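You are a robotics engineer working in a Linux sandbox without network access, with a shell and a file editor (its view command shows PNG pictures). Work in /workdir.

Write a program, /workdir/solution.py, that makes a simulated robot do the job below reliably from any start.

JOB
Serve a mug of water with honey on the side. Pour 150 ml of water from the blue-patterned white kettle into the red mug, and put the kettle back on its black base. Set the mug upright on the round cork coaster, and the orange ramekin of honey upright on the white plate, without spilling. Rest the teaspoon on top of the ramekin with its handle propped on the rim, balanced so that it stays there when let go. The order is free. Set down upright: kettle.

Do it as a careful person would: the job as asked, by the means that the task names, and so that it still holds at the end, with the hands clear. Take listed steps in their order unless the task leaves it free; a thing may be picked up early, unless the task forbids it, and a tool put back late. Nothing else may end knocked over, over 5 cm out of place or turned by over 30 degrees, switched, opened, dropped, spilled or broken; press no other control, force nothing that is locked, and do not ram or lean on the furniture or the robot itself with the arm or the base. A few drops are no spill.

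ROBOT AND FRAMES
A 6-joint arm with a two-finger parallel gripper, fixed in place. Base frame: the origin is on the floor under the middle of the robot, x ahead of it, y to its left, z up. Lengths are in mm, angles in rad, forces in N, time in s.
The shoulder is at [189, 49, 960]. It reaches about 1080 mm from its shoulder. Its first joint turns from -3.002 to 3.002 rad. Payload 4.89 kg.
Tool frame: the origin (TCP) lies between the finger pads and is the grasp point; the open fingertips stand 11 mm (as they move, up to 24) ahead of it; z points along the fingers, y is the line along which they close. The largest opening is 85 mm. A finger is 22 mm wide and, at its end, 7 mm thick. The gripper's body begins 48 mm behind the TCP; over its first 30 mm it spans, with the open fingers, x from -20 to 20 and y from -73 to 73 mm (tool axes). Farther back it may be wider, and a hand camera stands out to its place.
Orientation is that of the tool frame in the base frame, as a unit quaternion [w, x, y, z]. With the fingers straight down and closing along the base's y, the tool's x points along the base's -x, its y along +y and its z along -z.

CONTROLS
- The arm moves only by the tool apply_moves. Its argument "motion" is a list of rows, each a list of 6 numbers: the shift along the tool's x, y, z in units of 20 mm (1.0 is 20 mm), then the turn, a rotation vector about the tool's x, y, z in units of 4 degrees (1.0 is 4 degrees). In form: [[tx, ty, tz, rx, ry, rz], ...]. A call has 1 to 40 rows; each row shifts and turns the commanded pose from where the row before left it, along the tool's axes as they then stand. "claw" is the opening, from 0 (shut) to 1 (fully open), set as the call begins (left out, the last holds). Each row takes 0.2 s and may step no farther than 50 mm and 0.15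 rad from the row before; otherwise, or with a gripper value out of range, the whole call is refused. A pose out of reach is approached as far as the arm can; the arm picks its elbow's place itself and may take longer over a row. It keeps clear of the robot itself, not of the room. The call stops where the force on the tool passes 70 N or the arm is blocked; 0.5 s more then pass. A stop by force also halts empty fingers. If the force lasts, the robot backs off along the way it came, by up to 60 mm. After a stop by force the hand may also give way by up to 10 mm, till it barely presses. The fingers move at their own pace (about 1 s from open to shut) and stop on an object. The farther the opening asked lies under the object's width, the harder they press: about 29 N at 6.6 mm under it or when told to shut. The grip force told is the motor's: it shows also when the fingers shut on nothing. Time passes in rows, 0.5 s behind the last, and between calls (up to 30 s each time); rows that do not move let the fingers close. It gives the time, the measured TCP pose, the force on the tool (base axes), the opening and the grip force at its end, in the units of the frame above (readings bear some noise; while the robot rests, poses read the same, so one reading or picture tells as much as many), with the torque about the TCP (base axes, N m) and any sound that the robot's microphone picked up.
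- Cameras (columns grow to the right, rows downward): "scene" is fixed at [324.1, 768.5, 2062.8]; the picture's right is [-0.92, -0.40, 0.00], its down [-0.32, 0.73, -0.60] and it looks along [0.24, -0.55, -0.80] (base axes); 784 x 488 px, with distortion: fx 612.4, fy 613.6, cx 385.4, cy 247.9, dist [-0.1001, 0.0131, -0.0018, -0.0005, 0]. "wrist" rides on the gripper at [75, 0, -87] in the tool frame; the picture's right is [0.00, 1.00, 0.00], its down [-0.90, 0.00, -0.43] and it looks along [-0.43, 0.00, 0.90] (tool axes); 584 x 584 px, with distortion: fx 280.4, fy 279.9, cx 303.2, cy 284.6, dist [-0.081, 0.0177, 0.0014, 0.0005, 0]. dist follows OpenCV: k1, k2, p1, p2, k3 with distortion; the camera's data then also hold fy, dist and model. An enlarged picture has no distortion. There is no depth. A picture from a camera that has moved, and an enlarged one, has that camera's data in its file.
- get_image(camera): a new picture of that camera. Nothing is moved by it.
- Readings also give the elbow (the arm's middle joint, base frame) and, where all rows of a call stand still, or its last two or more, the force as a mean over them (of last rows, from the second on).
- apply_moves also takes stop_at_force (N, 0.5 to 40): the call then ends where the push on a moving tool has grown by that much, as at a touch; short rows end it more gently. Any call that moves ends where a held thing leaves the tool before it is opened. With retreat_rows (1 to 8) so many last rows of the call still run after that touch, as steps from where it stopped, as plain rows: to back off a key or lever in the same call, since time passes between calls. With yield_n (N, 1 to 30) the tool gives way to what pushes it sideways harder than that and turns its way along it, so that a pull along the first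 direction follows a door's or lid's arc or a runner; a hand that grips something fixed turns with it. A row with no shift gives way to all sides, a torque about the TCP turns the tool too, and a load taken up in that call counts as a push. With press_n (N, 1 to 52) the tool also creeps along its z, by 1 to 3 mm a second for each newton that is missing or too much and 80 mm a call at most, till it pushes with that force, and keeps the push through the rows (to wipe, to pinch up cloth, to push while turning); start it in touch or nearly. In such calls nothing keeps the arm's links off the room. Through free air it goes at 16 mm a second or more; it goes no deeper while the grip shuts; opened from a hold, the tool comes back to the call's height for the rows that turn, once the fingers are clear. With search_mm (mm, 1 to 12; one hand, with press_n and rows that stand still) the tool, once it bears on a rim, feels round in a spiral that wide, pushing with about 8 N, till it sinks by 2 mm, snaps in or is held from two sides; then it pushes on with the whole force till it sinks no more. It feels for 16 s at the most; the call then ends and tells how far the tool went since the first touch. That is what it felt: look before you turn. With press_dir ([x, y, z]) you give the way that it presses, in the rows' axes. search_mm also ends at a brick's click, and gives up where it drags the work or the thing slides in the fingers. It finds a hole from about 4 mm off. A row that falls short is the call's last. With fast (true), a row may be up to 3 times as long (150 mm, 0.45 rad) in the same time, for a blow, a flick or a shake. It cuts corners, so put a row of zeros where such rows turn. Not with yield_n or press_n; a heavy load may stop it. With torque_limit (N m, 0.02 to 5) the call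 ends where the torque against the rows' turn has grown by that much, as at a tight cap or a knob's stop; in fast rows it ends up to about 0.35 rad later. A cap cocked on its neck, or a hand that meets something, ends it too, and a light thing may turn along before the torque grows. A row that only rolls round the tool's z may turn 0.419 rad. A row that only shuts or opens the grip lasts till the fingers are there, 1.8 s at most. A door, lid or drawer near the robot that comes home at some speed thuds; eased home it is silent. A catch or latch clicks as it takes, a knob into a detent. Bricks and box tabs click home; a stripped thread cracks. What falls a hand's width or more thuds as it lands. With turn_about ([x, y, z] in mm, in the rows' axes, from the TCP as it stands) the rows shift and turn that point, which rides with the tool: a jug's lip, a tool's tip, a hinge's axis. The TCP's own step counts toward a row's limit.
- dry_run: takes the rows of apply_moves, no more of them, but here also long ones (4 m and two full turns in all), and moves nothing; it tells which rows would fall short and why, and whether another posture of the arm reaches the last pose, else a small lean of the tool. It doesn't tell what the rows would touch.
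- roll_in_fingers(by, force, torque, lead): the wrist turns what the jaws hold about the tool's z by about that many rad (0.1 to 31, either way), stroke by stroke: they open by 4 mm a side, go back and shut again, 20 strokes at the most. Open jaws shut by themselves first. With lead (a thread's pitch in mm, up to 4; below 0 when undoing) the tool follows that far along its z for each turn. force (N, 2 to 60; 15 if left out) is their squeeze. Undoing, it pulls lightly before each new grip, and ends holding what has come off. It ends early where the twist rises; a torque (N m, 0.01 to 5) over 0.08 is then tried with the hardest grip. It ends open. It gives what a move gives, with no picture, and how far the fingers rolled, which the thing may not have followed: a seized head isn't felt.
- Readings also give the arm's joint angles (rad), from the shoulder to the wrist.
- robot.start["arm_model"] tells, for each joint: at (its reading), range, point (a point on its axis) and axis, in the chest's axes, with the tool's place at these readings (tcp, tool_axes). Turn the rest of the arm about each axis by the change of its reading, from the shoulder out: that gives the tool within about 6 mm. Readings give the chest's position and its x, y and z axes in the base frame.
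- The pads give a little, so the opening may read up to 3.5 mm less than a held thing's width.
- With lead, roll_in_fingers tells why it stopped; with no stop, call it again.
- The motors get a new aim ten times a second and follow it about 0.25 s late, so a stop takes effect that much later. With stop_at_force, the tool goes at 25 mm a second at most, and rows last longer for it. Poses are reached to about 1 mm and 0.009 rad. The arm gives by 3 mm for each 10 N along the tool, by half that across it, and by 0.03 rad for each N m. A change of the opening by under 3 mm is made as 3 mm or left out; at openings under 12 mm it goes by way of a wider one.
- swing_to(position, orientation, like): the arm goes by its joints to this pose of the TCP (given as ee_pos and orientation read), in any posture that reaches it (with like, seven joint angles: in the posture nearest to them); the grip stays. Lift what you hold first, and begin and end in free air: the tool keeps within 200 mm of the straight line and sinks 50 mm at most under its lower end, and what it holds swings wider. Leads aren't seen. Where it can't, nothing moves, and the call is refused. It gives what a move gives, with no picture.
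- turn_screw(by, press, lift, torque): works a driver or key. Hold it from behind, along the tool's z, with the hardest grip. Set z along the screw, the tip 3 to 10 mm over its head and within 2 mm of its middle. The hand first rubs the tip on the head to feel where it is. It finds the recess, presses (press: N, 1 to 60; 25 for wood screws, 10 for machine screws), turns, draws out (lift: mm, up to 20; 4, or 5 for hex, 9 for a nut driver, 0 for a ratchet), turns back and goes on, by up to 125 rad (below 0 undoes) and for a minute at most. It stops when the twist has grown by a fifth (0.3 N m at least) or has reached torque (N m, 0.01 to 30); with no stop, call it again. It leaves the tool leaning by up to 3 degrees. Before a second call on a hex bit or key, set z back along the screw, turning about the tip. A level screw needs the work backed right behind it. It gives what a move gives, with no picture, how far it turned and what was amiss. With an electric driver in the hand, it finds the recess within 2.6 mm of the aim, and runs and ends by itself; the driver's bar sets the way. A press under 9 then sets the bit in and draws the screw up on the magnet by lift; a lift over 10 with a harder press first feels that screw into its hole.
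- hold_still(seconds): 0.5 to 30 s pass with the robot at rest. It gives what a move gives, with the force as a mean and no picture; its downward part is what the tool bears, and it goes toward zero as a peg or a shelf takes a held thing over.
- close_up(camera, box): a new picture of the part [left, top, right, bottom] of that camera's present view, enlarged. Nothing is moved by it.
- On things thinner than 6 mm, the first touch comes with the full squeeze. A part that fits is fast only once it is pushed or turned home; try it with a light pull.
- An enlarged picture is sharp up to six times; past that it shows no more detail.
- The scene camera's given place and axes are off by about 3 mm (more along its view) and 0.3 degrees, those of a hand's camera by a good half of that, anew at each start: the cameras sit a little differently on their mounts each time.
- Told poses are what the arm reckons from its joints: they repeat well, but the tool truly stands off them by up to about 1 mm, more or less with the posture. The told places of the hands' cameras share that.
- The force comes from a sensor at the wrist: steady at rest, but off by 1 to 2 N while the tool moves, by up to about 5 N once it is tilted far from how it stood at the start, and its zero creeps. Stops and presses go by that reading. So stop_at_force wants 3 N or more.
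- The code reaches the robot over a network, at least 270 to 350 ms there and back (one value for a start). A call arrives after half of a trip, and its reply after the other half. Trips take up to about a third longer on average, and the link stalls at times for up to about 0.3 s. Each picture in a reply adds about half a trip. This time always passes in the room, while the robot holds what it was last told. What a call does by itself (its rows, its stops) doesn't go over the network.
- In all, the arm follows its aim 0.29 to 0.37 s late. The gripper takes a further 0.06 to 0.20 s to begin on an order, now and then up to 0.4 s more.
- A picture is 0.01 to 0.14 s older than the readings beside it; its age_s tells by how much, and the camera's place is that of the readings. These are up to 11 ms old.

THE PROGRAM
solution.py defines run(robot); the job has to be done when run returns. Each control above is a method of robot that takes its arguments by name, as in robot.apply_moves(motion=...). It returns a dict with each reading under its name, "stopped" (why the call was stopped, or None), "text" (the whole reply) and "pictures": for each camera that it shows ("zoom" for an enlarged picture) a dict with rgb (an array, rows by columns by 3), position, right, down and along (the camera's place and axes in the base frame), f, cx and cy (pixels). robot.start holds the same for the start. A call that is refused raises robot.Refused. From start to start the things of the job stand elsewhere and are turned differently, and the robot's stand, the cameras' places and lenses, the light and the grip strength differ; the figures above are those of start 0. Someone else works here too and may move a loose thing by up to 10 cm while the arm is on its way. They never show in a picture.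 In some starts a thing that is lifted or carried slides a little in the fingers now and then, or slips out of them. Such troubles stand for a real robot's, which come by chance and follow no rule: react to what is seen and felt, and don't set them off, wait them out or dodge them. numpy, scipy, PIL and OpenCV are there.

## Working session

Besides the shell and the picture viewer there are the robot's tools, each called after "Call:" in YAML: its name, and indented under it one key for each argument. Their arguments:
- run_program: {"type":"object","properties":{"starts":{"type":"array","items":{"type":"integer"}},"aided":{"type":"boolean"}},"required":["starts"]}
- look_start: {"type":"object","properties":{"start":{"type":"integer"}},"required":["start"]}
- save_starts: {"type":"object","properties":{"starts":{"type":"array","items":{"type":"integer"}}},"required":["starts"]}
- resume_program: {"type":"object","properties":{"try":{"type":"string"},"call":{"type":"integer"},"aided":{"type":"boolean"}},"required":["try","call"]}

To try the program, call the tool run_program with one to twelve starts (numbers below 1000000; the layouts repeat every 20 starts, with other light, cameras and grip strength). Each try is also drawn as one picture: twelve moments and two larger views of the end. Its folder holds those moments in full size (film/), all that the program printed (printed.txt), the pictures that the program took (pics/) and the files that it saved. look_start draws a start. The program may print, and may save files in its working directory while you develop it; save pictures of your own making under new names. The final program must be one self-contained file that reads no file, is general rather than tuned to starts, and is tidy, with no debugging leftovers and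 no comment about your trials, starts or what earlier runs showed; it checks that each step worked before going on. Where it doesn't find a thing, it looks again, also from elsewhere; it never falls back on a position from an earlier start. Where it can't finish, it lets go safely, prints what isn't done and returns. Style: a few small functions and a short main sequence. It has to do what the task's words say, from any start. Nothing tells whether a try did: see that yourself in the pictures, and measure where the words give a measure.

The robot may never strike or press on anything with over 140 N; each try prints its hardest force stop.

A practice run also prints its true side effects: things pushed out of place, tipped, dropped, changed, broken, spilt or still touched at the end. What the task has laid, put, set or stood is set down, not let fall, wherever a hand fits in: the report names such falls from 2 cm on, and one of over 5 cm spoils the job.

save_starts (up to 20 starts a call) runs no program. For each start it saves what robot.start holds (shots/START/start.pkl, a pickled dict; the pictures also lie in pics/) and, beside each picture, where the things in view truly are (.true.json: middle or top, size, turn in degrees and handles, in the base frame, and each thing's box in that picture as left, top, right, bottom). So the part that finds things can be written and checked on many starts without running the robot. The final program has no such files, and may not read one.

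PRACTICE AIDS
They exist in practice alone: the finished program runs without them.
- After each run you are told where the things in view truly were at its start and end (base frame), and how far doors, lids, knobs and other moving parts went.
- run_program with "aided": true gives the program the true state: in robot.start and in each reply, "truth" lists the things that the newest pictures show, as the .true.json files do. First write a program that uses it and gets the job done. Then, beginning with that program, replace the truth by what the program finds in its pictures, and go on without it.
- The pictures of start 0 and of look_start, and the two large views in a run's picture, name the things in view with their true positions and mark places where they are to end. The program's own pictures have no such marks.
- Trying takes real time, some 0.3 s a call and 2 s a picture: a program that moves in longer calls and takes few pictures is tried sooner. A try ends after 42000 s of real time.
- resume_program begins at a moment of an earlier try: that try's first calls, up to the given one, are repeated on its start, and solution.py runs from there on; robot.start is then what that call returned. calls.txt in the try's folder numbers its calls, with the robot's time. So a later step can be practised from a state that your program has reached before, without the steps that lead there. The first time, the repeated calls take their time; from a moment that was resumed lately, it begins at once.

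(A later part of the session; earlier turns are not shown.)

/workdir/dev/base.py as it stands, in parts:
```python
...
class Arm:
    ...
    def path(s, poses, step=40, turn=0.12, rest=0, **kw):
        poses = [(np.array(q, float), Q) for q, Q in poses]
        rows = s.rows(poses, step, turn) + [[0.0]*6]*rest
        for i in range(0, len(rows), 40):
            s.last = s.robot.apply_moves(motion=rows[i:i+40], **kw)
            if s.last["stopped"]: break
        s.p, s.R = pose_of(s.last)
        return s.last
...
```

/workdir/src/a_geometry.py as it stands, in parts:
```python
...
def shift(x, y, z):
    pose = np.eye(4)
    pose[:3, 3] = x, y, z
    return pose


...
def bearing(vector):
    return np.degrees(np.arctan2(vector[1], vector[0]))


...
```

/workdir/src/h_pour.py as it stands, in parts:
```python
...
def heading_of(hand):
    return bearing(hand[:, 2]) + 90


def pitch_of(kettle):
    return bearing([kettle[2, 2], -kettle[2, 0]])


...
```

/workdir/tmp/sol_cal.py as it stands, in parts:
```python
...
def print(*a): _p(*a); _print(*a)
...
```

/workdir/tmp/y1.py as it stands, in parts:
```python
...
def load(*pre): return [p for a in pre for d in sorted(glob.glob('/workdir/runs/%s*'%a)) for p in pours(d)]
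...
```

View /workdir/tmp/a.png

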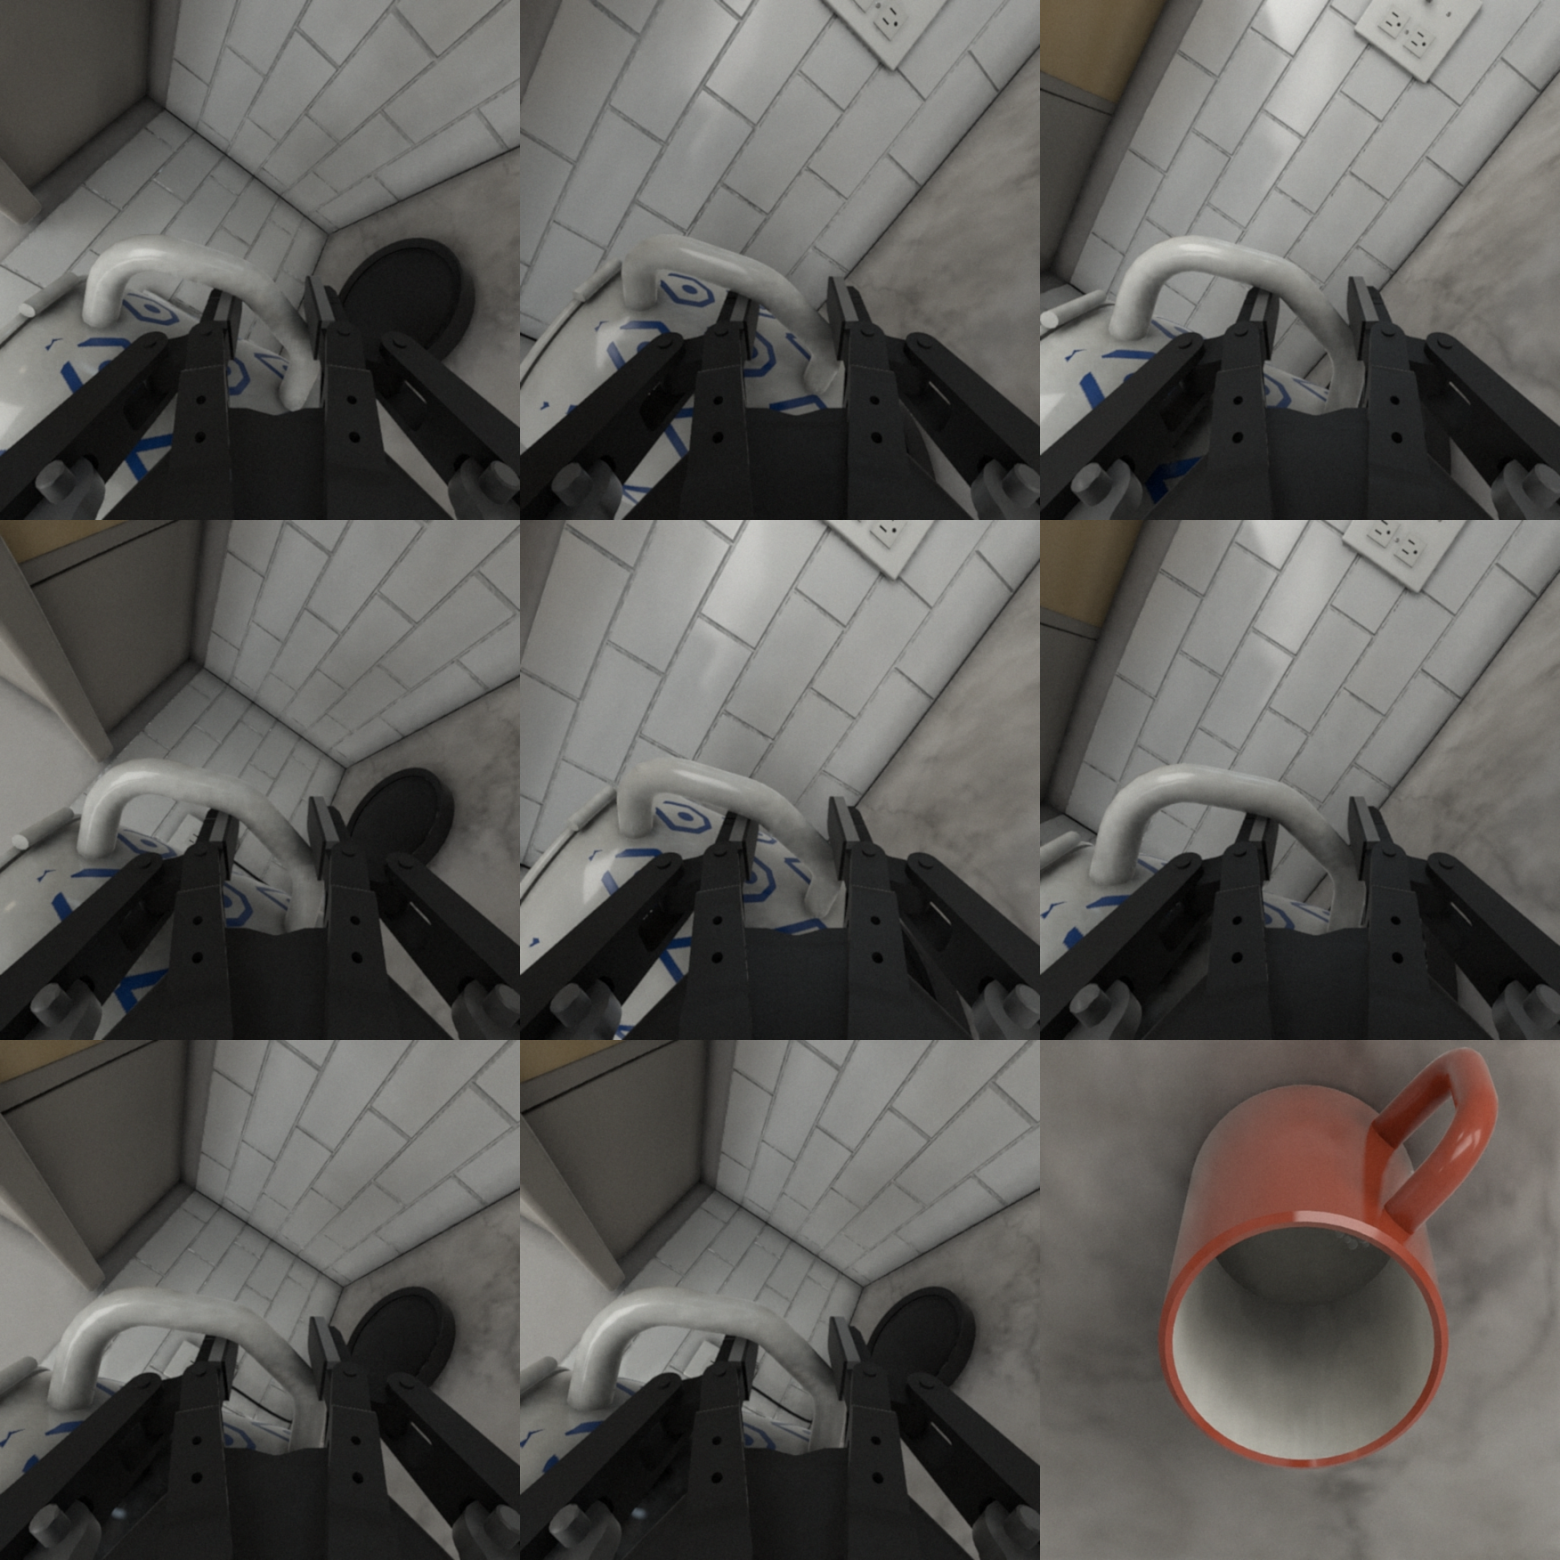

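```bash
cd /workdir; cat > tmp/g1.py <<'EOF'
import glob,re,sys,numpy as np
out=[]
for r in sorted(sum((glob.glob('runs/%s_*'%b) for b in sys.argv[1:]),[])):
    try: L=open(r+'/log.txt').read().split('\n')
    except: continue
    ph=None;cur=None
    for l in L:
        if '== take_kettle' in l: cur={'run':r[5:],'F':None,'take':[],'pour':[],'right':[],'ret':[]}; ph='take'; out.append(cur)
        if cur is None: continue
        if '== pour' in l: ph='pour'
        if '== right_kettle' in l and ph=='pour': ph='right'
        if "== peek" in l and "'base'" in l: ph='ret'
        if '== set_down' in l or '== measure' in l: ph=None
        m=re.search(r'gap ([\d.]+) ([\d.]+) \[',l)
        if m and ph=='take' and float(m[2])>5: cur['F']=float(m[2])
        m=re.search(r'tilt (\S+) pitch (\S+) beta (\S+) tcp \[\s*(\S+)\s+(\S+)\s+(\S+)\s*\] phi (\S+) psi (\S+) lean (\S+) gap (\S+)',l)
        if m and ph: cur[ph].append([float(x) for x in m.groups()])
        if 'kettle None' in l and ph: cur[ph].append([np.nan]*10)
for c in sorted(out,key=lambda c:c['F'] or 0):
    if not c['ret'] or not c['pour']: continue
    t=c['take'][-1];p=c['pour'][-1];r=c['right'][-1] if c['right'] else p
    print('%-14s F %.0f take z%.0f phi%.0f | pour z%.0f phi%.0f | up z%.0f phi%.0f gap%.0f | psi'%(c['run'],c['F'],t[5],t[6],p[5],p[6],r[5],r[6],r[9]),' '.join('%.0f'%x[7] for x in c['ret']))
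EOF
python3 tmp/g1.py 019 020 022 023
```

```text
022_start207   F 19 take z112 phi48 | pour z124 phi106 | up z129 phi73 gap32 | psi -1 -1 -2 -3
022_start207   F 19 take z114 phi50 | pour z116 phi96 | up z105 phi48 gap36 | psi -2 -1 -2
020_start15    F 20 take z110 phi47 | pour z119 phi105 | up z126 phi72 gap33 | psi -2 -1 -1 1 0 2 2
022_start205   F 20 take z113 phi50 | pour z117 phi106 | up z107 phi49 gap38 | psi -1 1 -4 -1 -1
022_start205   F 20 take z112 phi49 | pour z100 phi79 | up z94 phi42 gap34 | psi -2 2 -2 1 -1 -2
022_start205   F 21 take z112 phi51 | pour z102 phi81 | up z96 phi44 gap33 | psi -1 -1 -2 -2
023_start1010  F 21 take z113 phi47 | pour z97 phi70 | up z92 phi38 gap33 | psi -2 14 nan nan -7 11 nan nan nan nan nan nan
022_start207   F 21 take z113 phi50 | pour z102 phi79 | up z96 phi42 gap33 | psi -1 1 -0 -1 -2 -1
023_start1017  F 21 take z111 phi49 | pour z102 phi78 | up z96 phi44 gap32 | psi 2 -2 -2
023_start1017  F 21 take z113 phi50 | pour z103 phi80 | up z98 phi44 gap32 | psi 2 -0 -0
023_start1017  F 21 take z111 phi48 | pour z102 phi78 | up z95 phi42 gap32 | psi -2 1 -1 -0
022_start205   F 21 take z112 phi49 | pour z101 phi79 | up z95 phi43 gap33 | psi 1 0 -0
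022_start207   F 21 take z114 phi50 | pour z104 phi81 | up z98 phi43 gap34 | psi -1 0 -4 -1 -1
022_start215   F 22 take z114 phi50 | pour z112 phi92 | up z104 phi47 gap35 | psi 2 -0 -4 5 -4 2 -0
023_start1011  F 23 take z111 phi52 | pour z103 phi81 | up z98 phi48 gap30 | psi -0 1 1
023_start1011  F 23 take z112 phi51 | pour z103 phi82 | up z97 phi46 gap31 | psi -0 -1 -1
022_start215   F 23 take z112 phi48 | pour z102 phi79 | up z97 phi43 gap33 | psi 2 3 -4 -3 -2 -1
022_start215   F 24 take z114 phi50 | pour z101 phi77 | up z92 phi42 gap30 | psi 1 -1 -2 -0 -3 -0 -5
022_start215   F 24 take z114 phi52 | pour z99 phi74 | up z95 phi44 gap30 | psi 2 -0 -0
020_start6     F 24 take z112 phi50 | pour z101 phi80 | up z93 phi44 gap29 | psi 3 -0 -1 -1
022_start219   F 25 take z116 phi56 | pour z108 phi84 | up z103 phi55 gap28 | psi -1 0 1 1
020_start120   F 25 take z110 phi53 | pour z103 phi79 | up z97 phi50 gap28 | psi -1 1 -1 -1
020_start123   F 25 take z111 phi51 | pour z97 phi72 | up z95 phi49 gap27 | psi 1 -1 0 -1 -1
022_start202   F 26 take z113 phi56 | pour z104 phi81 | up z99 phi52 gap28 | psi -1 -1 -1 -1
022_start219   F 26 take z116 phi55 | pour z108 phi84 | up z101 phi54 gap27 | psi 1 4 -1 -0 -0
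020_start4     F 27 take z113 phi54 | pour z106 phi82 | up z99 phi51 gap28 | psi -2 -0 -1 -2
023_start1001  F 27 take z114 phi54 | pour z106 phi83 | up z97 phi48 gap29 | psi -4 2 -1 1 -3 1 -0
023_start1001  F 27 take z114 phi54 | pour z107 phi84 | up z100 phi50 gap30 | psi 1 -1 1 -1 -1
020_start17    F 28 take z113 phi56 | pour z99 phi75 | up z95 phi52 gap25 | psi 2 0 1
022_start216   F 28 take z114 phi56 | pour z104 phi85 | up z100 phi52 gap28 | psi 0 0 -2 -2
020_start9     F 28 take z113 phi51 | pour z99 phi72 | up z96 phi49 gap26 | psi -0 6 -6 0 -2 1 -1
022_start202   F 29 take z114 phi56 | pour z102 phi79 | up z98 phi50 gap28 | psi -1 4 -3 0 -1 -0 -2
022_start218   F 29 take z115 phi57 | pour z102 phi80 | up z97 phi54 gap26 | psi 1 1 1
022_start218   F 29 take z112 phi55 | pour z100 phi77 | up z98 phi56 gap25 | psi 0 1 -0 -0
022_start219   F 29 take z114 phi49 | pour z103 phi77 | up z100 phi56 gap26 | psi 4 2 1 0
022_start202   F 29 take z109 phi54 | pour z96 phi71 | up z93 phi49 gap26 | psi 2 -0 -0
020_start13    F 29 take z108 phi50 | pour z95 phi72 | up z92 phi51 gap25 | psi -1 1 1
022_start202   F 29 take z114 phi55 | pour z96 phi71 | up z94 phi48 gap27 | psi -0 -0 1 -0 0
022_start218   F 29 take z112 phi52 | pour z100 phi76 | up z98 phi54 gap26 | psi -2 0 -0
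023_start1013  F 30 take z112 phi56 | pour z106 phi83 | up z100 phi54 gap28 | psi -0 1 1
023_start1013  F 30 take z112 phi56 | pour z106 phi83 | up z100 phi54 gap28 | psi -1 1 -0
020_start10    F 30 take z116 phi54 | pour z98 phi71 | up z95 phi49 gap26 | psi 0 2 -2 -1 -1
022_start212   F 30 take z113 phi57 | pour z105 phi85 | up z100 phi56 gap28 | psi -1 1 -0 -0
023_start1006  F 31 take z114 phi57 | pour z106 phi85 | up z103 phi60 gap26 | psi 1 -0 -0 -0
022_start216   F 31 take z114 phi57 | pour z106 phi86 | up z100 phi54 gap29 | psi 0 0 1 0 -0
023_start1008  F 31 take z114 phi57 | pour z109 phi56 | up z108 phi54 gap35 | psi -3 -2 -2
022_start214   F 31 take z115 phi56 | pour z110 phi84 | up z106 phi62 gap24 | psi -0 -0 1 -0 1 0 1
022_start216   F 31 take z113 phi55 | pour z105 phi85 | up z100 phi52 gap29 | psi -1 -0 -2 2 -2 -1
023_start1008  F 32 take z113 phi57 | pour z96 phi72 | up z94 phi53 gap25 | psi -2 1 0
022_start212   F 32 take z114 phi57 | pour z105 phi84 | up z100 phi55 gap28 | psi -0 2 -0 -2 -0 -1
022_start212   F 32 take z113 phi58 | pour z105 phi85 | up z101 phi57 gap27 | psi -1 1 0 0
022_start203   F 32 take z113 phi57 | pour z98 phi76 | up z96 phi59 gap23 | psi -1 5 -1 -0 -0
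022_start213   F 33 take z114 phi56 | pour z106 phi86 | up z103 phi62 gap25 | psi -1 2 1 -2 0 -1 -2
023_start1006  F 33 take z114 phi57 | pour z106 phi86 | up z103 phi60 gap27 | psi 1 -1 -1
022_start204   F 33 take z114 phi57 | pour z107 phi86 | up z105 phi64 gap25 | psi -0 1 -0 0
023_start1008  F 33 take z112 phi58 | pour z104 phi85 | up z101 phi60 gap26 | psi 0 1 0 0 -1 -2
022_start213   F 33 take z114 phi57 | pour z106 phi86 | up z102 phi58 gap26 | psi -3 -2 -1
023_start1008  F 34 take z113 phi58 | pour z101 phi81 | up z99 phi58 gap25 | psi 1 -1 -0
022_start204   F 34 take z114 phi58 | pour z106 phi85 | up z103 phi61 gap25 | psi -1 1 -0 0
022_start204   F 35 take z112 phi56 | pour z106 phi85 | up z103 phi61 gap25 | psi -2 0 -0 -1 -1
023_start1000  F 35 take z112 phi55 | pour z104 phi81 | up z98 phi53 gap26 | psi 0 -1 -3 -2 -1
023_start1000  F 35 take z113 phi55 | pour z102 phi78 | up z98 phi51 gap28 | psi -1 1 -0
020_start1     F 35 take z113 phi58 | pour z106 phi86 | up z103 phi61 gap26 | psi -1 0 -1 -1
023_start1009  F 36 take z114 phi58 | pour z106 phi85 | up z105 phi71 gap22 | psi 0 4 -3 -1 -2 -1 -1
022_start213   F 36 take z114 phi58 | pour z106 phi86 | up z104 phi63 gap25 | psi 0 2 1 1
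022_start214   F 36 take z116 phi57 | pour z110 phi84 | up z108 phi63 gap25 | psi 1 -1 1 -0 -1
023_start1019  F 36 take z113 phi56 | pour z107 phi83 | up z102 phi55 gap27 | psi 1 2 -4 0 -0
023_start1019  F 36 take z114 phi58 | pour z108 phi84 | up z103 phi58 gap26 | psi -0 0 0 1
023_start1019  F 37 take z114 phi56 | pour z108 phi84 | up z103 phi58 gap26 | psi -2 -0 -1
023_start1019  F 37 take z112 phi56 | pour z106 phi82 | up z104 phi60 gap25 | psi -1 1 -1 -1 -1
022_start203   F 38 take z111 phi58 | pour z98 phi72 | up z97 phi57 gap25 | psi -1 -1 -0
022_start204   F 38 take z113 phi57 | pour z107 phi86 | up z103 phi58 gap26 | psi -0 -0 -1
020_start8     F 38 take z110 phi57 | pour z104 phi86 | up z101 phi63 gap24 | psi -2 1 -0 0 -0 -1
023_start1015  F 38 take z112 phi57 | pour z103 phi80 | up z100 phi62 gap22 | psi -1 -1 -0
022_start214   F 38 take z114 phi57 | pour z110 phi84 | up z107 phi63 gap24 | psi 1 2 -0 -0 -0
020_start8     F 38 take z111 phi59 | pour z105 phi85 | up z100 phi63 gap24 | psi -1 0 -1 -2 -1 0 -0
022_start214   F 39 take z115 phi57 | pour z109 phi83 | up z104 phi58 gap26 | psi 1 2 -3 0 -1 0 -0
020_start11    F 40 take z108 phi56 | pour z94 phi72 | up z93 phi58 gap21 | psi 2 0 0
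022_start203   F 40 take z107 phi56 | pour z98 phi75 | up z93 phi56 gap22 | psi 1 -0 1 1
022_start203   F 40 take z111 phi58 | pour z104 phi84 | up z100 phi61 gap24 | psi 0 2 0 -1 -1
023_start1009  F 41 take z110 phi56 | pour z105 phi84 | up z102 phi65 gap23 | psi -1 -1 -0 -0
023_start1015  F 43 take z106 phi60 | pour z98 phi73 | up z94 phi57 gap22 | psi -2 4 -3 -2 -3
023_start1002  F 44 take z112 phi61 | pour z102 phi79 | up z100 phi64 gap22 | psi -0 2 1 -1 -1 -1
023_start1009  F 44 take z112 phi60 | pour z106 phi85 | up z104 phi70 gap22 | psi 0 -0 -0 -0
023_start1002  F 44 take z110 phi62 | pour z100 phi77 | up z99 phi64 gap20 | psi -2 -1 -1
```

```bash
cd /workdir; ls dev; cat dev/res*.py 2>/dev/null | head -40; cat > tmp/g2.py <<'EOF'
import pickle,sys,numpy as np
sys.path.insert(0,'.')
exec(''.join(open(f).read() for f in sorted(__import__('glob').glob('src/*.py'))))
np.set_printoptions(suppress=True,precision=1,linewidth=200)
L=pickle.load(open(sys.argv[1]+'/log.pkl','rb'))
for n in range(int(sys.argv[2]),int(sys.argv[3])):
    s=L['states'].get(n); name,kw,r=L['calls'][n-1]
    if s is None or name!='get_image': continue
    P=s['pose']; k=P@s['in_hand']; h=inv(s['in_hand'])
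    print(n,'t %.1f hand dip %.1f head %.1f roll %.1f'%(r['time'],-np.degrees(np.arcsin(P[2,2])),heading_of(P),bearing([-P[2,1],P[2,0]])),'| pitch %.1f side %.1f'%(pitch_of(k),np.degrees(np.arcsin(k[2,1]))),'tcp',h[:3,3],'psi %.1f lean %.1f'%(bearing(h[:,2])+90,-np.degrees(np.arcsin(h[2,2]))),'F',r.get('force'),'T',r.get('ft_torque'),r.get('finger_gap'))
EOF
python3 tmp/g2.py runs/023_start1010 86 114; sed -n 84,104p runs/023_start1010/calls.txt | cut -c1-150
```

```text
_state.py
base.py
build.py
cal.py
dry.py
e1.py
e2.py
e3.py
e4.py
e5.py
e6.py
e7.py
e8.py
f1.py
ft.py
g0.py
g1.py
grip.py
kin.py
log.py
mock.py
mont.py
show.sh
sp.py
state.py
t1.py
t2.py
t3.py
84 159.9 s hold_still
85 165.8 s hold_still
86 166.1 s get_image
87 169.6 s apply_moves
88 170.0 s get_image
89 173.1 s apply_moves
90 173.5 s get_image
91 176.8 s apply_moves
92 177.1 s get_image
93 180.4 s apply_moves
94 180.7 s get_image
95 184.9 s apply_moves
96 185.3 s get_image
97 186.6 s get_image
98 191.9 s apply_moves
99 192.3 s get_image
100 196.0 s apply_moves
101 196.4 s get_image
102 202.8 s apply_moves
103 203.2 s get_image
104 204.4 s get_imageTraceback (most recent call last):
  File "/workdir/tmp/g2.py", line 10, in <module>
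    print(n,'t %.1f hand dip %.1f head %.1f roll %.1f'%(r['time'],-np.degrees(np.arcsin(P[2,2])),heading_of(P),bearing([-P[2,1],P[2,0]])),'| pitch %.1f side %.1f'%(pitch_of(k),np.degrees(np.arcsin(k[2,1]))),'tcp',h[:3,3],'psi %.1f lean %.1f'%(bearing(h[:,2])+90,-np.degrees(np.arcsin(h[2,2]))),'F',r.get('force'),'T',r.get('ft_torque'),r.get('finger_gap'))
                                                        ~^^^^^^^^
KeyError: 'time'
```

```bash
cd /workdir; sed -i "s/(r\['time'\],/(0,/; s/,'F',r.get.*$/,L['calls'][n-2][2].get('force'),L['calls'][n-2][2].get('ft_torque'),L['calls'][n-2][2].get('finger_gap'))/" tmp/g2.py; python3 tmp/g2.py runs/023_start1010 54 114; cat dev/state.py; head -c 600 dev/_state.py; echo; cat dev/t3.py
```

```text
56 t 0.0 hand dip 0.0 head 39.4 roll 53.4 | pitch 6.1 side 0.4 tcp [-121.     6.5  113.3] psi 0.5 lean -0.5 [-0.8, -5.0, -17.2] [-1.24, 1.1, 0.61] 42.0
58 t 0.0 hand dip -0.7 head 54.0 roll 67.2 | pitch 19.9 side -0.2 tcp [-120.6    7.   112.8] psi -0.2 lean -0.5 [-1.7, -5.1, -15.5] [-1.21, 0.73, 0.81] 42.4
60 t 0.0 hand dip -0.7 head 135.0 roll 67.3 | pitch 23.4 side -0.7 tcp [-121.3    5.7  108.1] psi 0.4 lean -0.2 [-2.2, -3.0, -10.3] [-1.47, -0.64, 0.1] 41.6
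61 t 0.0 hand dip -0.7 head 135.0 roll 67.3 | pitch 23.4 side -0.7 tcp [-121.3    5.7  108.1] psi 0.4 lean -0.2 None None None
63 t 0.0 hand dip 0.7 head 104.9 roll 64.1 | pitch 20.3 side 0.4 tcp [-120.8    5.7  107.8] psi 0.3 lean 0.1 [-1.8, -3.9, -11.6] [-1.51, 0.06, 0.52] 41.6
65 t 0.0 hand dip -0.5 head 105.2 roll 81.3 | pitch 37.9 side 0.6 tcp [-121.3    5.9  108.5] psi -1.2 lean -0.4 [-2.1, -4.2, -11.8] [-1.15, 0.09, 0.6] 41.6
67 t 0.0 hand dip 0.1 head 105.1 roll 90.8 | pitch 44.4 side -0.0 tcp [-120.6    6.1  107. ] psi 0.3 lean -0.1 [-1.8, -3.9, -11.1] [-1.0, 0.23, 0.53] 38.9
69 t 0.0 hand dip -0.3 head 104.8 roll 99.9 | pitch 49.3 side 0.5 tcp [-121.8    7.3  104.4] psi -0.8 lean -0.2 [-2.2, -4.6, -11.7] [-0.84, 0.2, 0.65] 33.2
71 t 0.0 hand dip 0.3 head 105.0 roll 108.9 | pitch 54.3 side 1.1 tcp [-121.9    7.8  101.7] psi -0.7 lean -0.5 [-1.8, -4.2, -11.7] [-0.74, 0.2, 0.61] 27.9
73 t 0.0 hand dip -0.1 head 105.4 roll 116.4 | pitch 56.3 side 0.8 tcp [-122.6    8.2  101.1] psi -1.2 lean 0.1 [-1.6, -4.2, -11.7] [-0.68, 0.24, 0.61] 23.9
75 t 0.0 hand dip -0.0 head 104.8 roll 122.2 | pitch 58.1 side 0.4 tcp [-123.1    7.7   99.5] psi -0.6 lean 0.1 [-1.9, -4.1, -11.7] [-0.65, 0.28, 0.59] 21.2
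77 t 0.0 hand dip 0.2 head 104.7 roll 125.9 | pitch 59.7 side 0.8 tcp [-122.7    8.3   99. ] psi -0.8 lean 0.2 [-1.8, -4.3, -11.4] [-0.62, 0.31, 0.59] 19.1
79 t 0.0 hand dip -0.4 head 105.3 roll 128.4 | pitch 60.2 side 0.5 tcp [-122.8    8.2   98.7] psi -1.2 lean 0.2 [-2.1, -3.9, -11.4] [-0.63, 0.33, 0.53] 18.1
80 t 0.0 hand dip -0.4 head 105.3 roll 128.4 | pitch 60.2 side 0.5 tcp [-122.8    8.2   98.7] psi -1.2 lean 0.2 None None None
83 t 0.0 hand dip 0.3 head 104.9 roll 136.7 | pitch 64.8 side 0.8 tcp [-123.1    8.8   97.4] psi -0.8 lean 0.5 [-1.8, -4.3, -11.4] [-0.45, 0.31, 0.6] 16.0
86 t 0.0 hand dip 0.2 head 105.0 roll 136.2 | pitch 64.8 side 0.8 tcp [-123.2    8.5   97.6] psi -0.9 lean 0.4 [-1.8, -4.1, -10.8] [-0.52, 0.41, 0.58] 16.0
88 t 0.0 hand dip 0.3 head 104.9 roll 111.6 | pitch 50.6 side 0.4 tcp [-123.1    7.7   96.7] psi -0.6 lean 0.5 [-1.5, -3.7, -11.4] [-0.93, 0.22, 0.54] 20.4
90 t 0.0 hand dip 0.4 head 105.0 roll 86.7 | pitch 37.7 side 0.4 tcp [-122.4    8.1   95.3] psi -0.1 lean 0.0 [-2.0, -4.4, -11.2] [-1.26, 0.15, 0.62] 26.5
92 t 0.0 hand dip 0.3 head 104.7 roll 61.8 | pitch 20.5 side 0.7 tcp [-121.6    7.5   93.6] psi -0.9 lean -0.1 [-1.9, -3.5, -11.3] [-1.57, 0.01, 0.54] 30.9
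94 t 0.0 hand dip -0.1 head 105.0 roll 39.4 | pitch 1.3 side 0.5 tcp [-120.7    7.5   91.7] psi -1.8 lean -0.5 [-2.3, -4.2, -11.2] [-1.8, 0.01, 0.58] 32.8
96 t 0.0 hand dip -0.1 head 87.4 roll 37.7 | pitch 1.0 side 0.4 tcp [-120.4    6.6   91.9] psi -2.3 lean -0.5 [-2.1, -4.1, -12.6] [-1.69, 0.3, 0.72] 34.0
97 t 0.0 hand dip -0.1 head 87.4 roll 37.7 | pitch 1.0 side 0.4 tcp [-120.4    6.6   91.9] psi -2.3 lean -0.5 None None None
99 t 0.0 hand dip 3.4 head 36.7 roll 37.5 | pitch 4.4 side 5.1 tcp [-122.     5.3   91.5] psi 14.3 lean -2.6 [-1.2, -4.3, -16.0] [-0.71, 1.4, 0.47] 36.8
101 t 0.0 hand dip -10.1 head 36.9 roll 34.3 | pitch -2.1 side -7.1 tcp [-122.     5.3   91.5] psi 14.3 lean -2.6 [-1.7, -5.6, -16.9] [-1.65, 0.93, 0.75] 36.8
103 t 0.0 hand dip -7.3 head 87.4 roll 34.4 | pitch 2.3 side -3.1 tcp [-120.4    4.    89.4] psi -6.7 lean -4.0 [-2.7, -4.7, -12.8] [-1.75, 0.03, 0.76] 37.2
104 t 0.0 hand dip -7.3 head 87.4 roll 34.4 | pitch 2.3 side -3.1 tcp [-120.4    4.    89.4] psi -6.7 lean -4.0 None None None
106 t 0.0 hand dip 1.0 head 36.9 roll 33.3 | pitch 1.1 side 3.2 tcp [-120.8    4.8   90.5] psi 11.0 lean -2.3 [-1.7, -4.3, -16.3] [-0.85, 1.37, 0.54] 37.6
108 t 0.0 hand dip -8.5 head 37.3 roll 32.2 | pitch -1.8 side -6.0 tcp [-120.8    4.8   90.5] psi 11.0 lean -2.3 [-0.9, -5.3, -17.1] [-1.74, 0.8, 0.6] 37.6
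110 t 0.0 hand dip -5.7 head 86.9 roll 32.7 | pitch -0.8 side -3.3 tcp [-120.8    4.8   90.5] psi 11.0 lean -2.3 [-2.8, -5.0, -12.9] [-1.67, -0.2, 0.88] 38.0
112 t 0.0 hand dip -5.9 head 87.0 roll 32.6 | pitch -0.9 side -3.5 tcp [-120.8    4.8   90.5] psi 11.0 lean -2.3 [-1.9, -4.8, -13.1] [-1.68, -0.27, 0.77] 38.0
"""python3 dev/state.py run call > dev/_state.py : the Arm's state after that call, as source."""
import sys,pickle,base64
L=pickle.load(open(f'/workdir/{sys.argv[1]}/log.pkl','rb')); s=L['states'][int(sys.argv[2])]
import numpy as np
def lit(v):
    if isinstance(v,np.ndarray): return 'np.array(%r)'%v.tolist()
    if isinstance(v,dict): return '{'+', '.join('%r: %s'%(k,lit(x)) for k,x in v.items())+'}'
    if isinstance(v,np.generic): return repr(v.item())
    return repr(v)
print('''def _restore(robot):
    arm = Arm.__new__(Arm); arm.__dict__.update(%s); arm.robot = robot; arm.note(robot.hold_still(seconds=0.5)); return arm'''%lit(s))
def _restore(robot):
    arm = Arm.__new__(Arm); arm.__dict__.update({'pose': np.array([[-0.6588002086176682, -0.3561447295064114, 0.6626788187124454, 888.1], [-0.5858719479175202, -0.3097073158059856, -0.7488894706026933, -45.2], [0.4719495161229087, -0.8816134698273709, -0.00461996215307821, 1000.4], [0.0, 0.0, 0.0, 1.0]]), 'joints': np.array([0.003, 0.81, 1.159, 0.391, -2.423, 1.084]), 'gripping': False, 'stopped': None, 'zero': np.array([-1.21126, -0.15202, 1.44827, 1.29538, 1.5708, -1.21056]), 'limits': np.array([[-2.96706, 2.96706], [-1.65806, 1.95477], [0.03491, 2.86234], [-1.15192, 4.7
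exec(open('/workdir/dev/base.py').read()); exec(open('/workdir/dev/kin.py').read())
np.set_printoptions(suppress=True,precision=2,linewidth=160)
s=pickle.load(open('/workdir/shots/0/start.pkl','rb')); kin=Kin(s); K=np.array([1034,-35,0.]); u=heading(D(37))
q=np.array([-0.564, 0.585, 1.131, 2.145, 0.717, -1.011]); print(kin.fk(q)[0], clearance(kin.balls(q),K))
q=kin.ik(K-93*u+1036*UP, side(D(37),D(-8)), [0,0.5,1.4,0.3,-2.5,1.5]); print(q, clearance(kin.balls(q),K))
q=kin.ik(K-93*u+1036*UP, side(D(37),D(-8)), [0,0.5,1.4,0.3,-2.5,-1.5]); print(q, clearance(kin.balls(q),K))
q0=kin.ik(np.array([560,0,1130.]),down(0),kin.at); print(q0,clearance(kin.balls(q0),K))
# pour feasibility
for M in [(470,0),(500,190),(509,55),(590,10),(590,216),(710,89),(647,257),(600,-90),(520,300)]:
    out=[]
    for b in range(0,150,10):
        beta=D(b); ok=True; qq=None
        for th in (45,0,60):
            t=D(th); d=heading(beta)
            p=np.array([*M,1045+max(0,45-th)*3.0])+d*(-218*np.cos(t)-63*np.sin(t))+UP*(218*np.sin(t)-63*np.cos(t))
            R=side(beta,t-D(8)); W=p-242*R[:,2]; r=np.hypot(W[0]-60,W[1])
            if r<140: ok=False;break
            q1=np.arctan2(W[1],W[0]-60)-np.arcsin(134/r)
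            qq=kin.ik(p,R,[q1,0,1.8,0.3,-(np.pi/2-(beta-np.pi/2-q1)),1.5] if qq is None else qq)
            if qq is None or (qq<kin.range[:,0]+.1).any() or (qq>kin.range[:,1]-.1).any() or qq[4]>-0.3 or clearance(kin.balls(qq),K).min()<10: ok=False;break
            if th==45: keep=(b,int(r),round(qq[1],1),round(qq[4],1))
        if ok: out.append(keep)
    print(M,[tuple(float(x) for x in o) for o in out])
```

```bash
cd /workdir; cat > tmp/g3.py <<'EOF'
import pickle,sys,numpy as np,glob,re
exec(''.join(open(f).read() for f in sorted(glob.glob('src/*.py'))))
np.set_printoptions(suppress=True,precision=1,linewidth=200)
def P(r):
    w,x,y,z=r['orientation']; p=shift(*r['ee_pos']); p[:3,:3]=Rotation.from_quat([x,y,z,w]).as_matrix(); return p
def rowsT(m):
    T=np.eye(4)
    for r in m:
        d=shift(*np.array(r[:3])*20); d[:3,:3]=Rotation.from_rotvec(np.array(r[3:])*4,degrees=True).as_matrix(); T=T@d
    return T
def d6(T): return np.r_[T[:3,3],Rotation.from_matrix(T[:3,:3]).as_rotvec(degrees=True)]
L=pickle.load(open(sys.argv[1]+'/log.pkl','rb')); aim=None; last=None
for n,(name,kw,r) in enumerate(L['calls'],1):
    s=L['states'].get(n-1)
    if name=='apply_moves':
        p=P(r); T=rowsT(kw['motion'])
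        if s['held']=='kettle' and not r['stopped']:
            if aim is None: aim=last
            give=inv(aim)@last
            old=d6(inv(last@T)@p); aim=aim@T; new=d6(inv(aim@give)@p)
            print(n,len(kw['motion']),'err old',old,'| new',new,'| give',d6(inv(aim)@p))
        else: aim=None
        last=p
    if n>int(sys.argv[2]): break
EOF
python3 tmp/g3.py runs/023_start1010 112; python3 tmp/g3.py runs/023_start1008 116 | tail -8
```

```text
Traceback (most recent call last):
  File "/workdir/tmp/g3.py", line 17, in <module>
    if s['held']=='kettle' and not r['stopped']:
       ~^^^^^^^^
TypeError: 'NoneType' object is not subscriptable
Traceback (most recent call last):
  File "/workdir/tmp/g3.py", line 17, in <module>
    if s['held']=='kettle' and not r['stopped']:
       ~^^^^^^^^
TypeError: 'NoneType' object is not subscriptable
```

```bash
cd /workdir; sed -i "s/if s\['held'\]/if s and s['held']/" tmp/g3.py; python3 tmp/g3.py runs/023_start1010 112; python3 tmp/g3.py runs/023_start1008 116 | tail -8
```

```text
52 3 err old [-0.2  0.7  0.4 -0.3  0.3  0.3] | new [-0.2  0.7  0.4 -0.3  0.3  0.3] | give [-0.2  0.7  0.4 -0.3  0.3  0.3]
53 3 err old [-0.6 -0.7 -0.2  0.  -0.1 -0.3] | new [-0.3 -0.5 -0.2  0.  -0.1 -0.3] | give [-0.6  0.3  0.2 -0.3  0.3  0. ]
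54 4 err old [-0.6  0.6 -0.4  0.  -0.  -1.5] | new [-0.6  0.6 -0.4  0.  -0.  -1.5] | give [-1.1  0.9 -0.2 -0.2  0.2 -1.5]
55 12 err old [ 1.2  0.5 -0.2  0.2 -0.2  1.6] | new [ 0.6 -0.4 -0.3  0.2 -0.2  1.6] | give [-0.5  0.4 -0.5  0.   0.   0.1]
57 9 err old [ 0.1  0.2  0.4 -0.1  0.1  0. ] | new [-0.2  0.1  0.3 -0.1  0.2  0. ] | give [-0.7  0.5 -0.2 -0.1  0.2  0.1]
59 28 err old [ 0.7 -0.9 -0.2  0.1  0.3  0. ] | new [-0.5 -0.7  1.   0.1  0.3 -0.3] | give [-1.2 -0.1  0.8  0.   0.5 -0.1]
62 19 err old [-1.4  0.5  1.4 -0.5 -0.8 -0.2] | new [-0.3  0.4 -0.3 -0.5 -0.9  0. ] | give [-1.4  0.3  0.5 -0.4 -0.3 -0.1]
64 7 err old [ 1.1 -0.6 -1.1  0.3  0.5  0.8] | new [ 1.  -1.1 -0.7  0.4  0.4  0.8] | give [-0.4 -0.8 -0.2 -0.1  0.   0.7]
66 4 err old [-0.7  0.2  0.2  0.1 -0.1 -0.5] | new [-0.3  0.2  0.2  0.1 -0.1 -0.5] | give [-0.8 -0.6  0.   0.1 -0.1  0.2]
68 4 err old [-0.3  0.1  0.1 -0.3  0.2 -0.1] | new [-0.2 -0.   0.1 -0.2  0.2 -0.1] | give [-0.9 -0.6  0.1 -0.2  0.2  0.1]
70 4 err old [-1.   0.   0.3  0.  -0.3  0.1] | new [-0.9 -0.1  0.4  0.  -0.3  0.1] | give [-1.8 -0.7  0.5 -0.2 -0.1  0.2]
72 3 err old [ 0.4 -0.  -0.4  0.3  0.3  0.1] | new [ 0.6 -0.3 -0.4  0.3  0.3  0.1] | give [-1.2 -1.   0.2  0.1  0.1  0.3]
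74 2 err old [ 0.2  0.   0.9 -0.2 -0.1 -0.2] | new [ 0.3 -0.1  0.9 -0.2 -0.1 -0.2] | give [-0.9 -1.1  1.  -0.1  0.1  0.1]
76 2 err old [-0.5  0.1 -0.4 -0.1 -0.3  0.1] | new [-0.4  0.  -0.4 -0.1 -0.3  0.1] | give [-1.3 -1.1  0.7 -0.2 -0.2  0.3]
78 1 err old [ 0.1  0.2 -0.1 -0.   0.5 -0.1] | new [ 0.1  0.1 -0.1 -0.   0.5 -0.1] | give [-1.1 -0.9  0.5 -0.2  0.2  0.2]
81 3 err old [ 0.  -0.4 -0.2  0.1 -0.2  0.4] | new [ 0.2 -0.5 -0.2  0.1 -0.3  0.4] | give [-0.9 -1.4  0.3 -0.1 -0.   0.6]
87 7 err old [-0.2  0.2  0.8  0.1 -0.1 -0.6] | new [-1.   0.5  0.7  0.1 -0.1 -0.6] | give [-2.  -1.   1.  -0.1 -0.1 -0.1]
89 7 err old [ 0.4 -0.2 -0.6  0.1  0.2 -0.1] | new [ 0.2  0.7 -0.6  0.   0.2 -0.1] | give [-1.8 -0.2  0.4 -0.   0.1 -0.2]
91 7 err old [ 0.6  0.   0.5 -0.3 -0.1 -0.1] | new [ 0.7  0.9  0.5 -0.3 -0.1 -0.1] | give [-1.1  0.6  0.9 -0.3 -0.  -0.3]
93 6 err old [-1.2  0.6 -0.2  0.3 -0.  -0.1] | new [-0.7  1.1 -0.4  0.3  0.1 -0.1] | give [-1.8  1.7  0.6  0.   0.  -0.4]
95 9 err old [ 0.3  0.2  0.5  0.2 -0.2  0.4] | new [ 0.9 -0.4  0.4  0.3 -0.1  0.5] | give [-0.8  1.4  1.   0.3 -0.   0.1]
98 21 err old [ 3.3  2.3 -1.6 -2.7 -1.6 -0.8] | new [ 2.3  1.4 -1.7 -2.8 -1.7 -0.7] | give [ 1.4  2.8 -0.7 -2.5 -1.7 -0.6]
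100 6 err old [-4.2  0.5  2.9  2.5  2.   0.2] | new [-2.7 -1.4  1.6  2.5  2.   0.2] | give [-1.3  1.5  0.9 -0.1  0.3 -0.4]
102 17 err old [ 0.5 -0.1 -1.2  0.6  0.   0.2] | new [ 0.5 -0.4 -0.9  0.3 -0.1  0.2] | give [-0.8  1.1 -0.1  0.2  0.2 -0.2]
105 22 err old [ 1.3  1.4 -1.6 -2.7 -1.5 -0.9] | new [ 1.8  0.6 -1.1 -2.7 -1.5 -0.5] | give [ 1.   1.7 -1.2 -2.4 -1.3 -0.7]
107 7 err old [-3.6  1.6  1.9  2.6  1.4  0.7] | new [-2.3 -0.3  1.1  2.6  1.3  0.7] | give [-1.4  1.4 -0.1  0.2  0.1 -0.1]
109 17 err old [ 0.3 -0.6 -0.3 -0.1  0.2  0.2] | new [ 0.1 -0.4 -0.1 -0.2  0.2  0. ] | give [-1.3  1.1 -0.2  0.   0.3 -0. ]
111 1 err old [ 0.3 -0.7  0.1  0.2  0.3  0.2] | new [ 0.3 -0.7  0.1  0.2  0.3  0.2] | give [-1.   0.4 -0.1  0.2  0.6  0.1]
113 40 err old [-1.7  2.   1.5 -0.  -0.5 -0.1] | new [-2.   1.9  2.3 -0.  -0.5 -0.1] | give [-3.   2.2  2.2  0.2  0.   0.1]
105 3 err old [ 0.8 -0.1  0.  -0.4  0.1 -0.1] | new [ 0.6 -0.1  0.  -0.4  0.1 -0.1] | give [ 1.1 -0.4  0.  -0.4 -0.1 -0.3]
106 4 err old [-1.1  1.4 -0.4  0.4 -0.1 -2.2] | new [-1.1  1.4 -0.4  0.4 -0.1 -2.2] | give [-0.   1.  -0.4 -0.  -0.2 -2.4]
107 12 err old [2.2 0.7 1.  0.1 0.2 2.2] | new [ 1.1 -0.9  1.1  0.1  0.2  2.2] | give [ 1.1  0.1  0.8  0.1  0.  -0.3]
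109 10 err old [-0.1 -0.1 -0.4 -0.2  0.2  0.7] | new [-0.   0.2 -0.6 -0.2  0.2  0.7] | give [ 1.1  0.2  0.2 -0.1  0.2  0.5]
111 30 err old [ 1.1 -0.8  0.4  0.6  1.7 -1.8] | new [-0.  -0.7  1.1  0.7  2.  -2.3] | give [ 1.  -0.5  1.3  0.6  2.2 -1.9]
114 21 err old [-14.    6.1   1.   -1.1  -3.4   0.5] | new [-0.6  1.2 -1.7 -0.9 -2.8  1.9] | give [ 0.5  0.7 -0.4 -0.3 -0.7 -0. ]
115 6 err old [ 0.6 -0.4  0.7  0.3  0.6 -0.5] | new [ 0.9 -0.7  0.4  0.1  0.8 -0.5] | give [ 1.4  0.   0.  -0.3  0.1 -0.6]
117 9 err old [-0.9 -0.5 -0.8 -0.4 -0.4  0.6] | new [ 0.3  0.6 -0.4 -0.4 -0.2  0.6] | give [ 1.7  0.6 -0.4 -0.6 -0.1  0.1]
```

```bash
cd /workdir; cat > tmp/g4.py <<'EOF'
import pickle,sys,numpy as np,glob,re
exec(open('tmp/g3.py').read().split("L=pickle")[0])
def C(p):
    c=shift(*p['position']); c[:3,:3]=np.array([p['right'],p['down'],p['along']]).T; return c
tot=0
for run in sorted(sum((glob.glob('runs/%s*'%b) for b in sys.argv[1:]),[])):
    L=pickle.load(open(run+'/log.pkl','rb')); last=None; rel=[]; 
    for n,(name,kw,r) in enumerate(L['calls'],1):
        if 'ee_pos' in r: last=(P(r),name,len(kw.get('motion',[])),r)
        if name=='get_image' and kw['camera']=='wrist' and last: rel.append((n,inv(last[0])@C(r['pictures']['wrist']),last))
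    ref=rel[0][1]; D=np.array([d6(inv(ref)@x[1]) for x in rel]); D-=np.median(D,axis=0); tot+=len(D)
    for (n,_,l),d in zip(rel,D):
        if norm(d[3:])>.7 or norm(d[:3])>3: print(run[5:],n,l[1],l[2],L['states'][n-1]['held'],d,np.array(l[3]['joint angles']).round(2).tolist())
print(tot)
EOF
python3 tmp/g4.py 023 022 | head -70; python3 - <<'EOF'
import pickle
L=pickle.load(open('/workdir/runs/023_start1010/log.pkl','rb'))
print(L['calls'][97][2]['text']); print(L['calls'][98][2].keys(), L['calls'][98][2]['text'])
EOF
```

```text
022_start202 165 apply_moves 21 kettle [ 1.2  1.3 -0.1  0.4 -0.6  0.2] [-0.01, 1.09, 0.0, 0.41, -0.17, -2.48, 0.76]
022_start203 191 apply_moves 9 kettle [ 1.8  2.1 -0.3  0.7 -0.6 -0.6] [-0.04, 0.6, 0.0, 1.24, 0.18, -1.59, 0.6]
022_start203 223 apply_moves 29 kettle [ 0.2 -1.6  0.4 -0.5 -0.2  0.6] [0.03, -0.31, 0.0, 2.15, 0.29, -0.82, 0.22]
022_start203 257 apply_moves 9 kettle [ 1.2  1.7  0.4  0.5 -0.4 -0.2] [-0.1, 0.53, 0.0, 1.38, 0.3, -1.4, 0.5]
022_start204 169 apply_moves 29 kettle [ 0.4 -1.3  0.3 -0.7 -0.1  0.5] [-0.2, -0.18, 0.0, 2.05, 0.32, -0.59, 0.23]
022_start205 231 apply_moves 9 kettle [ 2.1  1.3  0.6  0.5 -0.5 -0.3] [-0.25, 0.67, 0.0, 1.13, 0.22, -1.28, 0.82]
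022_start205 325 apply_moves 21 kettle [ 1.3  1.1  0.3  0.6 -0.4 -0.2] [-0.11, 1.17, 0.0, 0.26, -0.17, -2.22, 0.75]
022_start207 92 apply_moves 27 kettle [ 0.1 -1.1  0.  -0.5  0.2  0.5] [-0.2, -0.12, 0.0, 2.0, 0.37, -0.59, 0.43]
022_start207 219 apply_moves 21 kettle [ 0.4  0.9 -0.7  0.5 -0.5 -0.3] [-0.11, 1.15, 0.0, 0.3, -0.17, -2.21, 0.86]
022_start207 333 apply_moves 29 kettle [ 0.5 -1.3  0.3 -0.5  0.1  0.4] [-0.16, -0.08, 0.0, 1.96, 0.3, -0.62, 0.33]
022_start214 243 apply_moves 32 kettle [ 0.7 -0.8  0.9 -0.8  0.1  0.5] [0.04, -0.09, 0.0, 1.98, 0.33, -0.82, 0.23]
022_start214 284 apply_moves 21 kettle [ 1.2  0.8  0.2  0.6 -0.4  0.2] [-0.07, 1.07, 0.0, 0.44, -0.09, -2.14, 0.54]
022_start215 141 apply_moves 7 kettle [ 2.4  1.7  0.   0.9 -0.9 -0.3] [-0.11, 0.46, 0.0, 1.53, 0.56, -1.52, 0.83]
022_start215 221 apply_moves 6 kettle [ 1.3  1.  -1.1  0.5 -0.4 -0.3] [-0.09, 0.51, 0.0, 1.45, 0.51, -1.53, 0.75]
022_start215 301 apply_moves 7 kettle [ 1.7  0.2 -0.8  0.2 -0.8 -0.4] [-0.12, 0.56, 0.0, 1.35, 0.41, -1.47, 0.84]
022_start216 223 apply_moves 20 kettle [ 1.   1.5 -0.   0.7 -0.5  0.1] [-0.11, 1.12, 0.0, 0.36, -0.12, -2.22, 0.68]
022_start218 93 apply_moves 28 kettle [ 0.5 -0.6  0.9 -0.5  0.1  0.5] [-0.33, -0.24, 0.0, 2.09, 0.3, -0.45, 0.32]
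022_start218 170 apply_moves 28 kettle [ 0.2 -0.9  0.5 -0.6  0.1  0.4] [-0.35, -0.3, 0.0, 2.15, 0.34, -0.44, 0.28]
022_start218 171 apply_moves 28 kettle [ 0.2 -0.9  0.6 -0.6  0.   0.4] [-0.35, -0.3, 0.0, 2.15, 0.34, -0.44, 0.28]
022_start218 173 apply_moves 21 kettle [ 0.7  1.4 -1.3  0.6 -0.2  0.4] [-0.38, 0.27, 0.0, 1.41, 0.1, -0.92, 0.23]
022_start218 212 apply_moves 8 kettle [ 1.   1.3 -0.7  0.6 -0.3 -0.2] [-0.22, 0.58, 0.0, 1.3, 0.28, -1.4, 0.62]
022_start218 213 apply_moves 8 kettle [ 1.2  1.8 -0.8  0.7 -0.4 -0.2] [-0.22, 0.58, 0.0, 1.3, 0.28, -1.4, 0.62]
022_start219 93 apply_moves 28 kettle [ 1.3 -0.6  0.9 -0.5 -0.1  0.7] [0.02, -0.09, 0.0, 1.98, 0.34, -0.8, 0.27]
022_start219 153 apply_moves 18 kettle [ 2.7  2.  -0.1  1.  -0.8  0.1] [-0.01, 1.19, 0.0, 0.23, -0.18, -2.35, 0.7]
023_start1000 173 apply_moves 8 kettle [ 1.2  0.9  0.   0.5 -0.6 -0.2] [-0.18, 0.52, 0.0, 1.38, 0.3, -1.44, 0.65]
023_start1001 113 apply_moves 21 kettle [ 2.2  1.2  0.5  0.6 -0.8  0.1] [-0.12, 1.08, 0.0, 0.46, -0.1, -2.38, 0.79]
023_start1001 191 apply_moves 9 kettle [ 1.1  1.2 -0.1  0.6 -0.8 -0.4] [-0.24, 0.59, 0.0, 1.27, 0.27, -1.39, 0.69]
023_start1002 165 apply_moves 9 kettle [ 0.7  1.5 -0.5  0.7 -0.2 -0.4] [-0.15, 0.6, 0.0, 1.28, 0.28, -1.33, 0.45]
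023_start1006 167 apply_moves 7 kettle [ 1.3  1.3 -0.   0.6 -0.5 -0.2] [-0.22, 0.61, 0.0, 1.26, 0.26, -1.34, 0.52]
023_start1008 112 apply_moves 30 kettle [ 0.1 -0.4 -0.5 -0.5 -0.2  0.7] [-0.22, -0.44, 0.0, 2.25, 0.32, -0.56, 0.26]
023_start1008 113 apply_moves 30 kettle [ 1.4 -3.8  0.2 -2.  -0.2  2.1] [-0.22, -0.44, 0.0, 2.25, 0.32, -0.56, 0.26]
023_start1008 197 apply_moves 10 kettle [ 0.5  1.8 -0.5  0.7 -0.7 -0.3] [-0.16, 0.54, 0.0, 1.36, 0.28, -1.45, 0.56]
023_start1013 109 apply_moves 16 kettle [ 0.6 -1.   0.  -0.6 -0.3  0.3] [-0.17, 0.53, 0.0, 1.39, 0.34, -1.46, 0.62]
023_start1013 110 apply_moves 16 kettle [ 0.6 -1.2  0.1 -0.8 -0.2  0.3] [-0.17, 0.53, 0.0, 1.39, 0.34, -1.46, 0.62]
023_start1015 61 apply_moves 29 kettle [ 0.8 -1.   0.4 -0.7 -0.   0.6] [0.01, -0.2, 0.0, 2.08, 0.37, -0.79, 0.2]
023_start1017 122 apply_moves 9 kettle [ 1.6  0.5 -0.6  0.5 -0.6 -0.3] [-0.23, 0.49, 0.0, 1.41, 0.31, -1.39, 0.83]
023_start1017 123 apply_moves 9 kettle [ 1.6  1.  -0.2  0.5 -0.6 -0.3] [-0.23, 0.49, 0.0, 1.41, 0.31, -1.39, 0.83]
023_start1017 198 apply_moves 9 kettle [ 0.   1.3 -0.   0.5 -0.3 -0.5] [-0.22, 0.5, 0.0, 1.4, 0.31, -1.41, 0.8]
023_start1017 199 apply_moves 9 kettle [ 0.9  0.9 -0.6  0.6 -0.5 -0.4] [-0.22, 0.5, 0.0, 1.4, 0.31, -1.41, 0.8]
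023_start1017 272 apply_moves 9 kettle [ 0.4  1.1  0.1  0.4 -0.6 -0.1] [-0.23, 0.5, 0.0, 1.41, 0.32, -1.39, 0.79]
023_start1017 273 apply_moves 9 kettle [ 0.7  1.4 -0.1  0.4 -0.6 -0.2] [-0.23, 0.5, 0.0, 1.41, 0.32, -1.39, 0.79]
2811
time: 191.9
ee_pos: [968.8, -3.7, 1063.0]
orientation: [0.005, 0.439, -0.58, 0.686]
force: [-1.2, -4.3, -16.0]
ft_torque: [-0.71, 1.4, 0.47]
finger_gap: 36.8
finger_force: 20.4
joint angles: [0.073, 1.239, 0.0, 0.129, -0.309, -2.569, 1.004]
elbow: [460.0, 36.0, 1098.1]
joints allow a turn about the tool's z of: [2.094, -4.014]
chest position: [0.4, 0.0, 960.0]
chest axes: [[1.0, 0.0, -0.0004], [0.0, 1.0, 0.0], [0.0004, 0.0, 1.0]]
dict_keys(['stopped', 'text', 'taken', 'pictures']) taken
```

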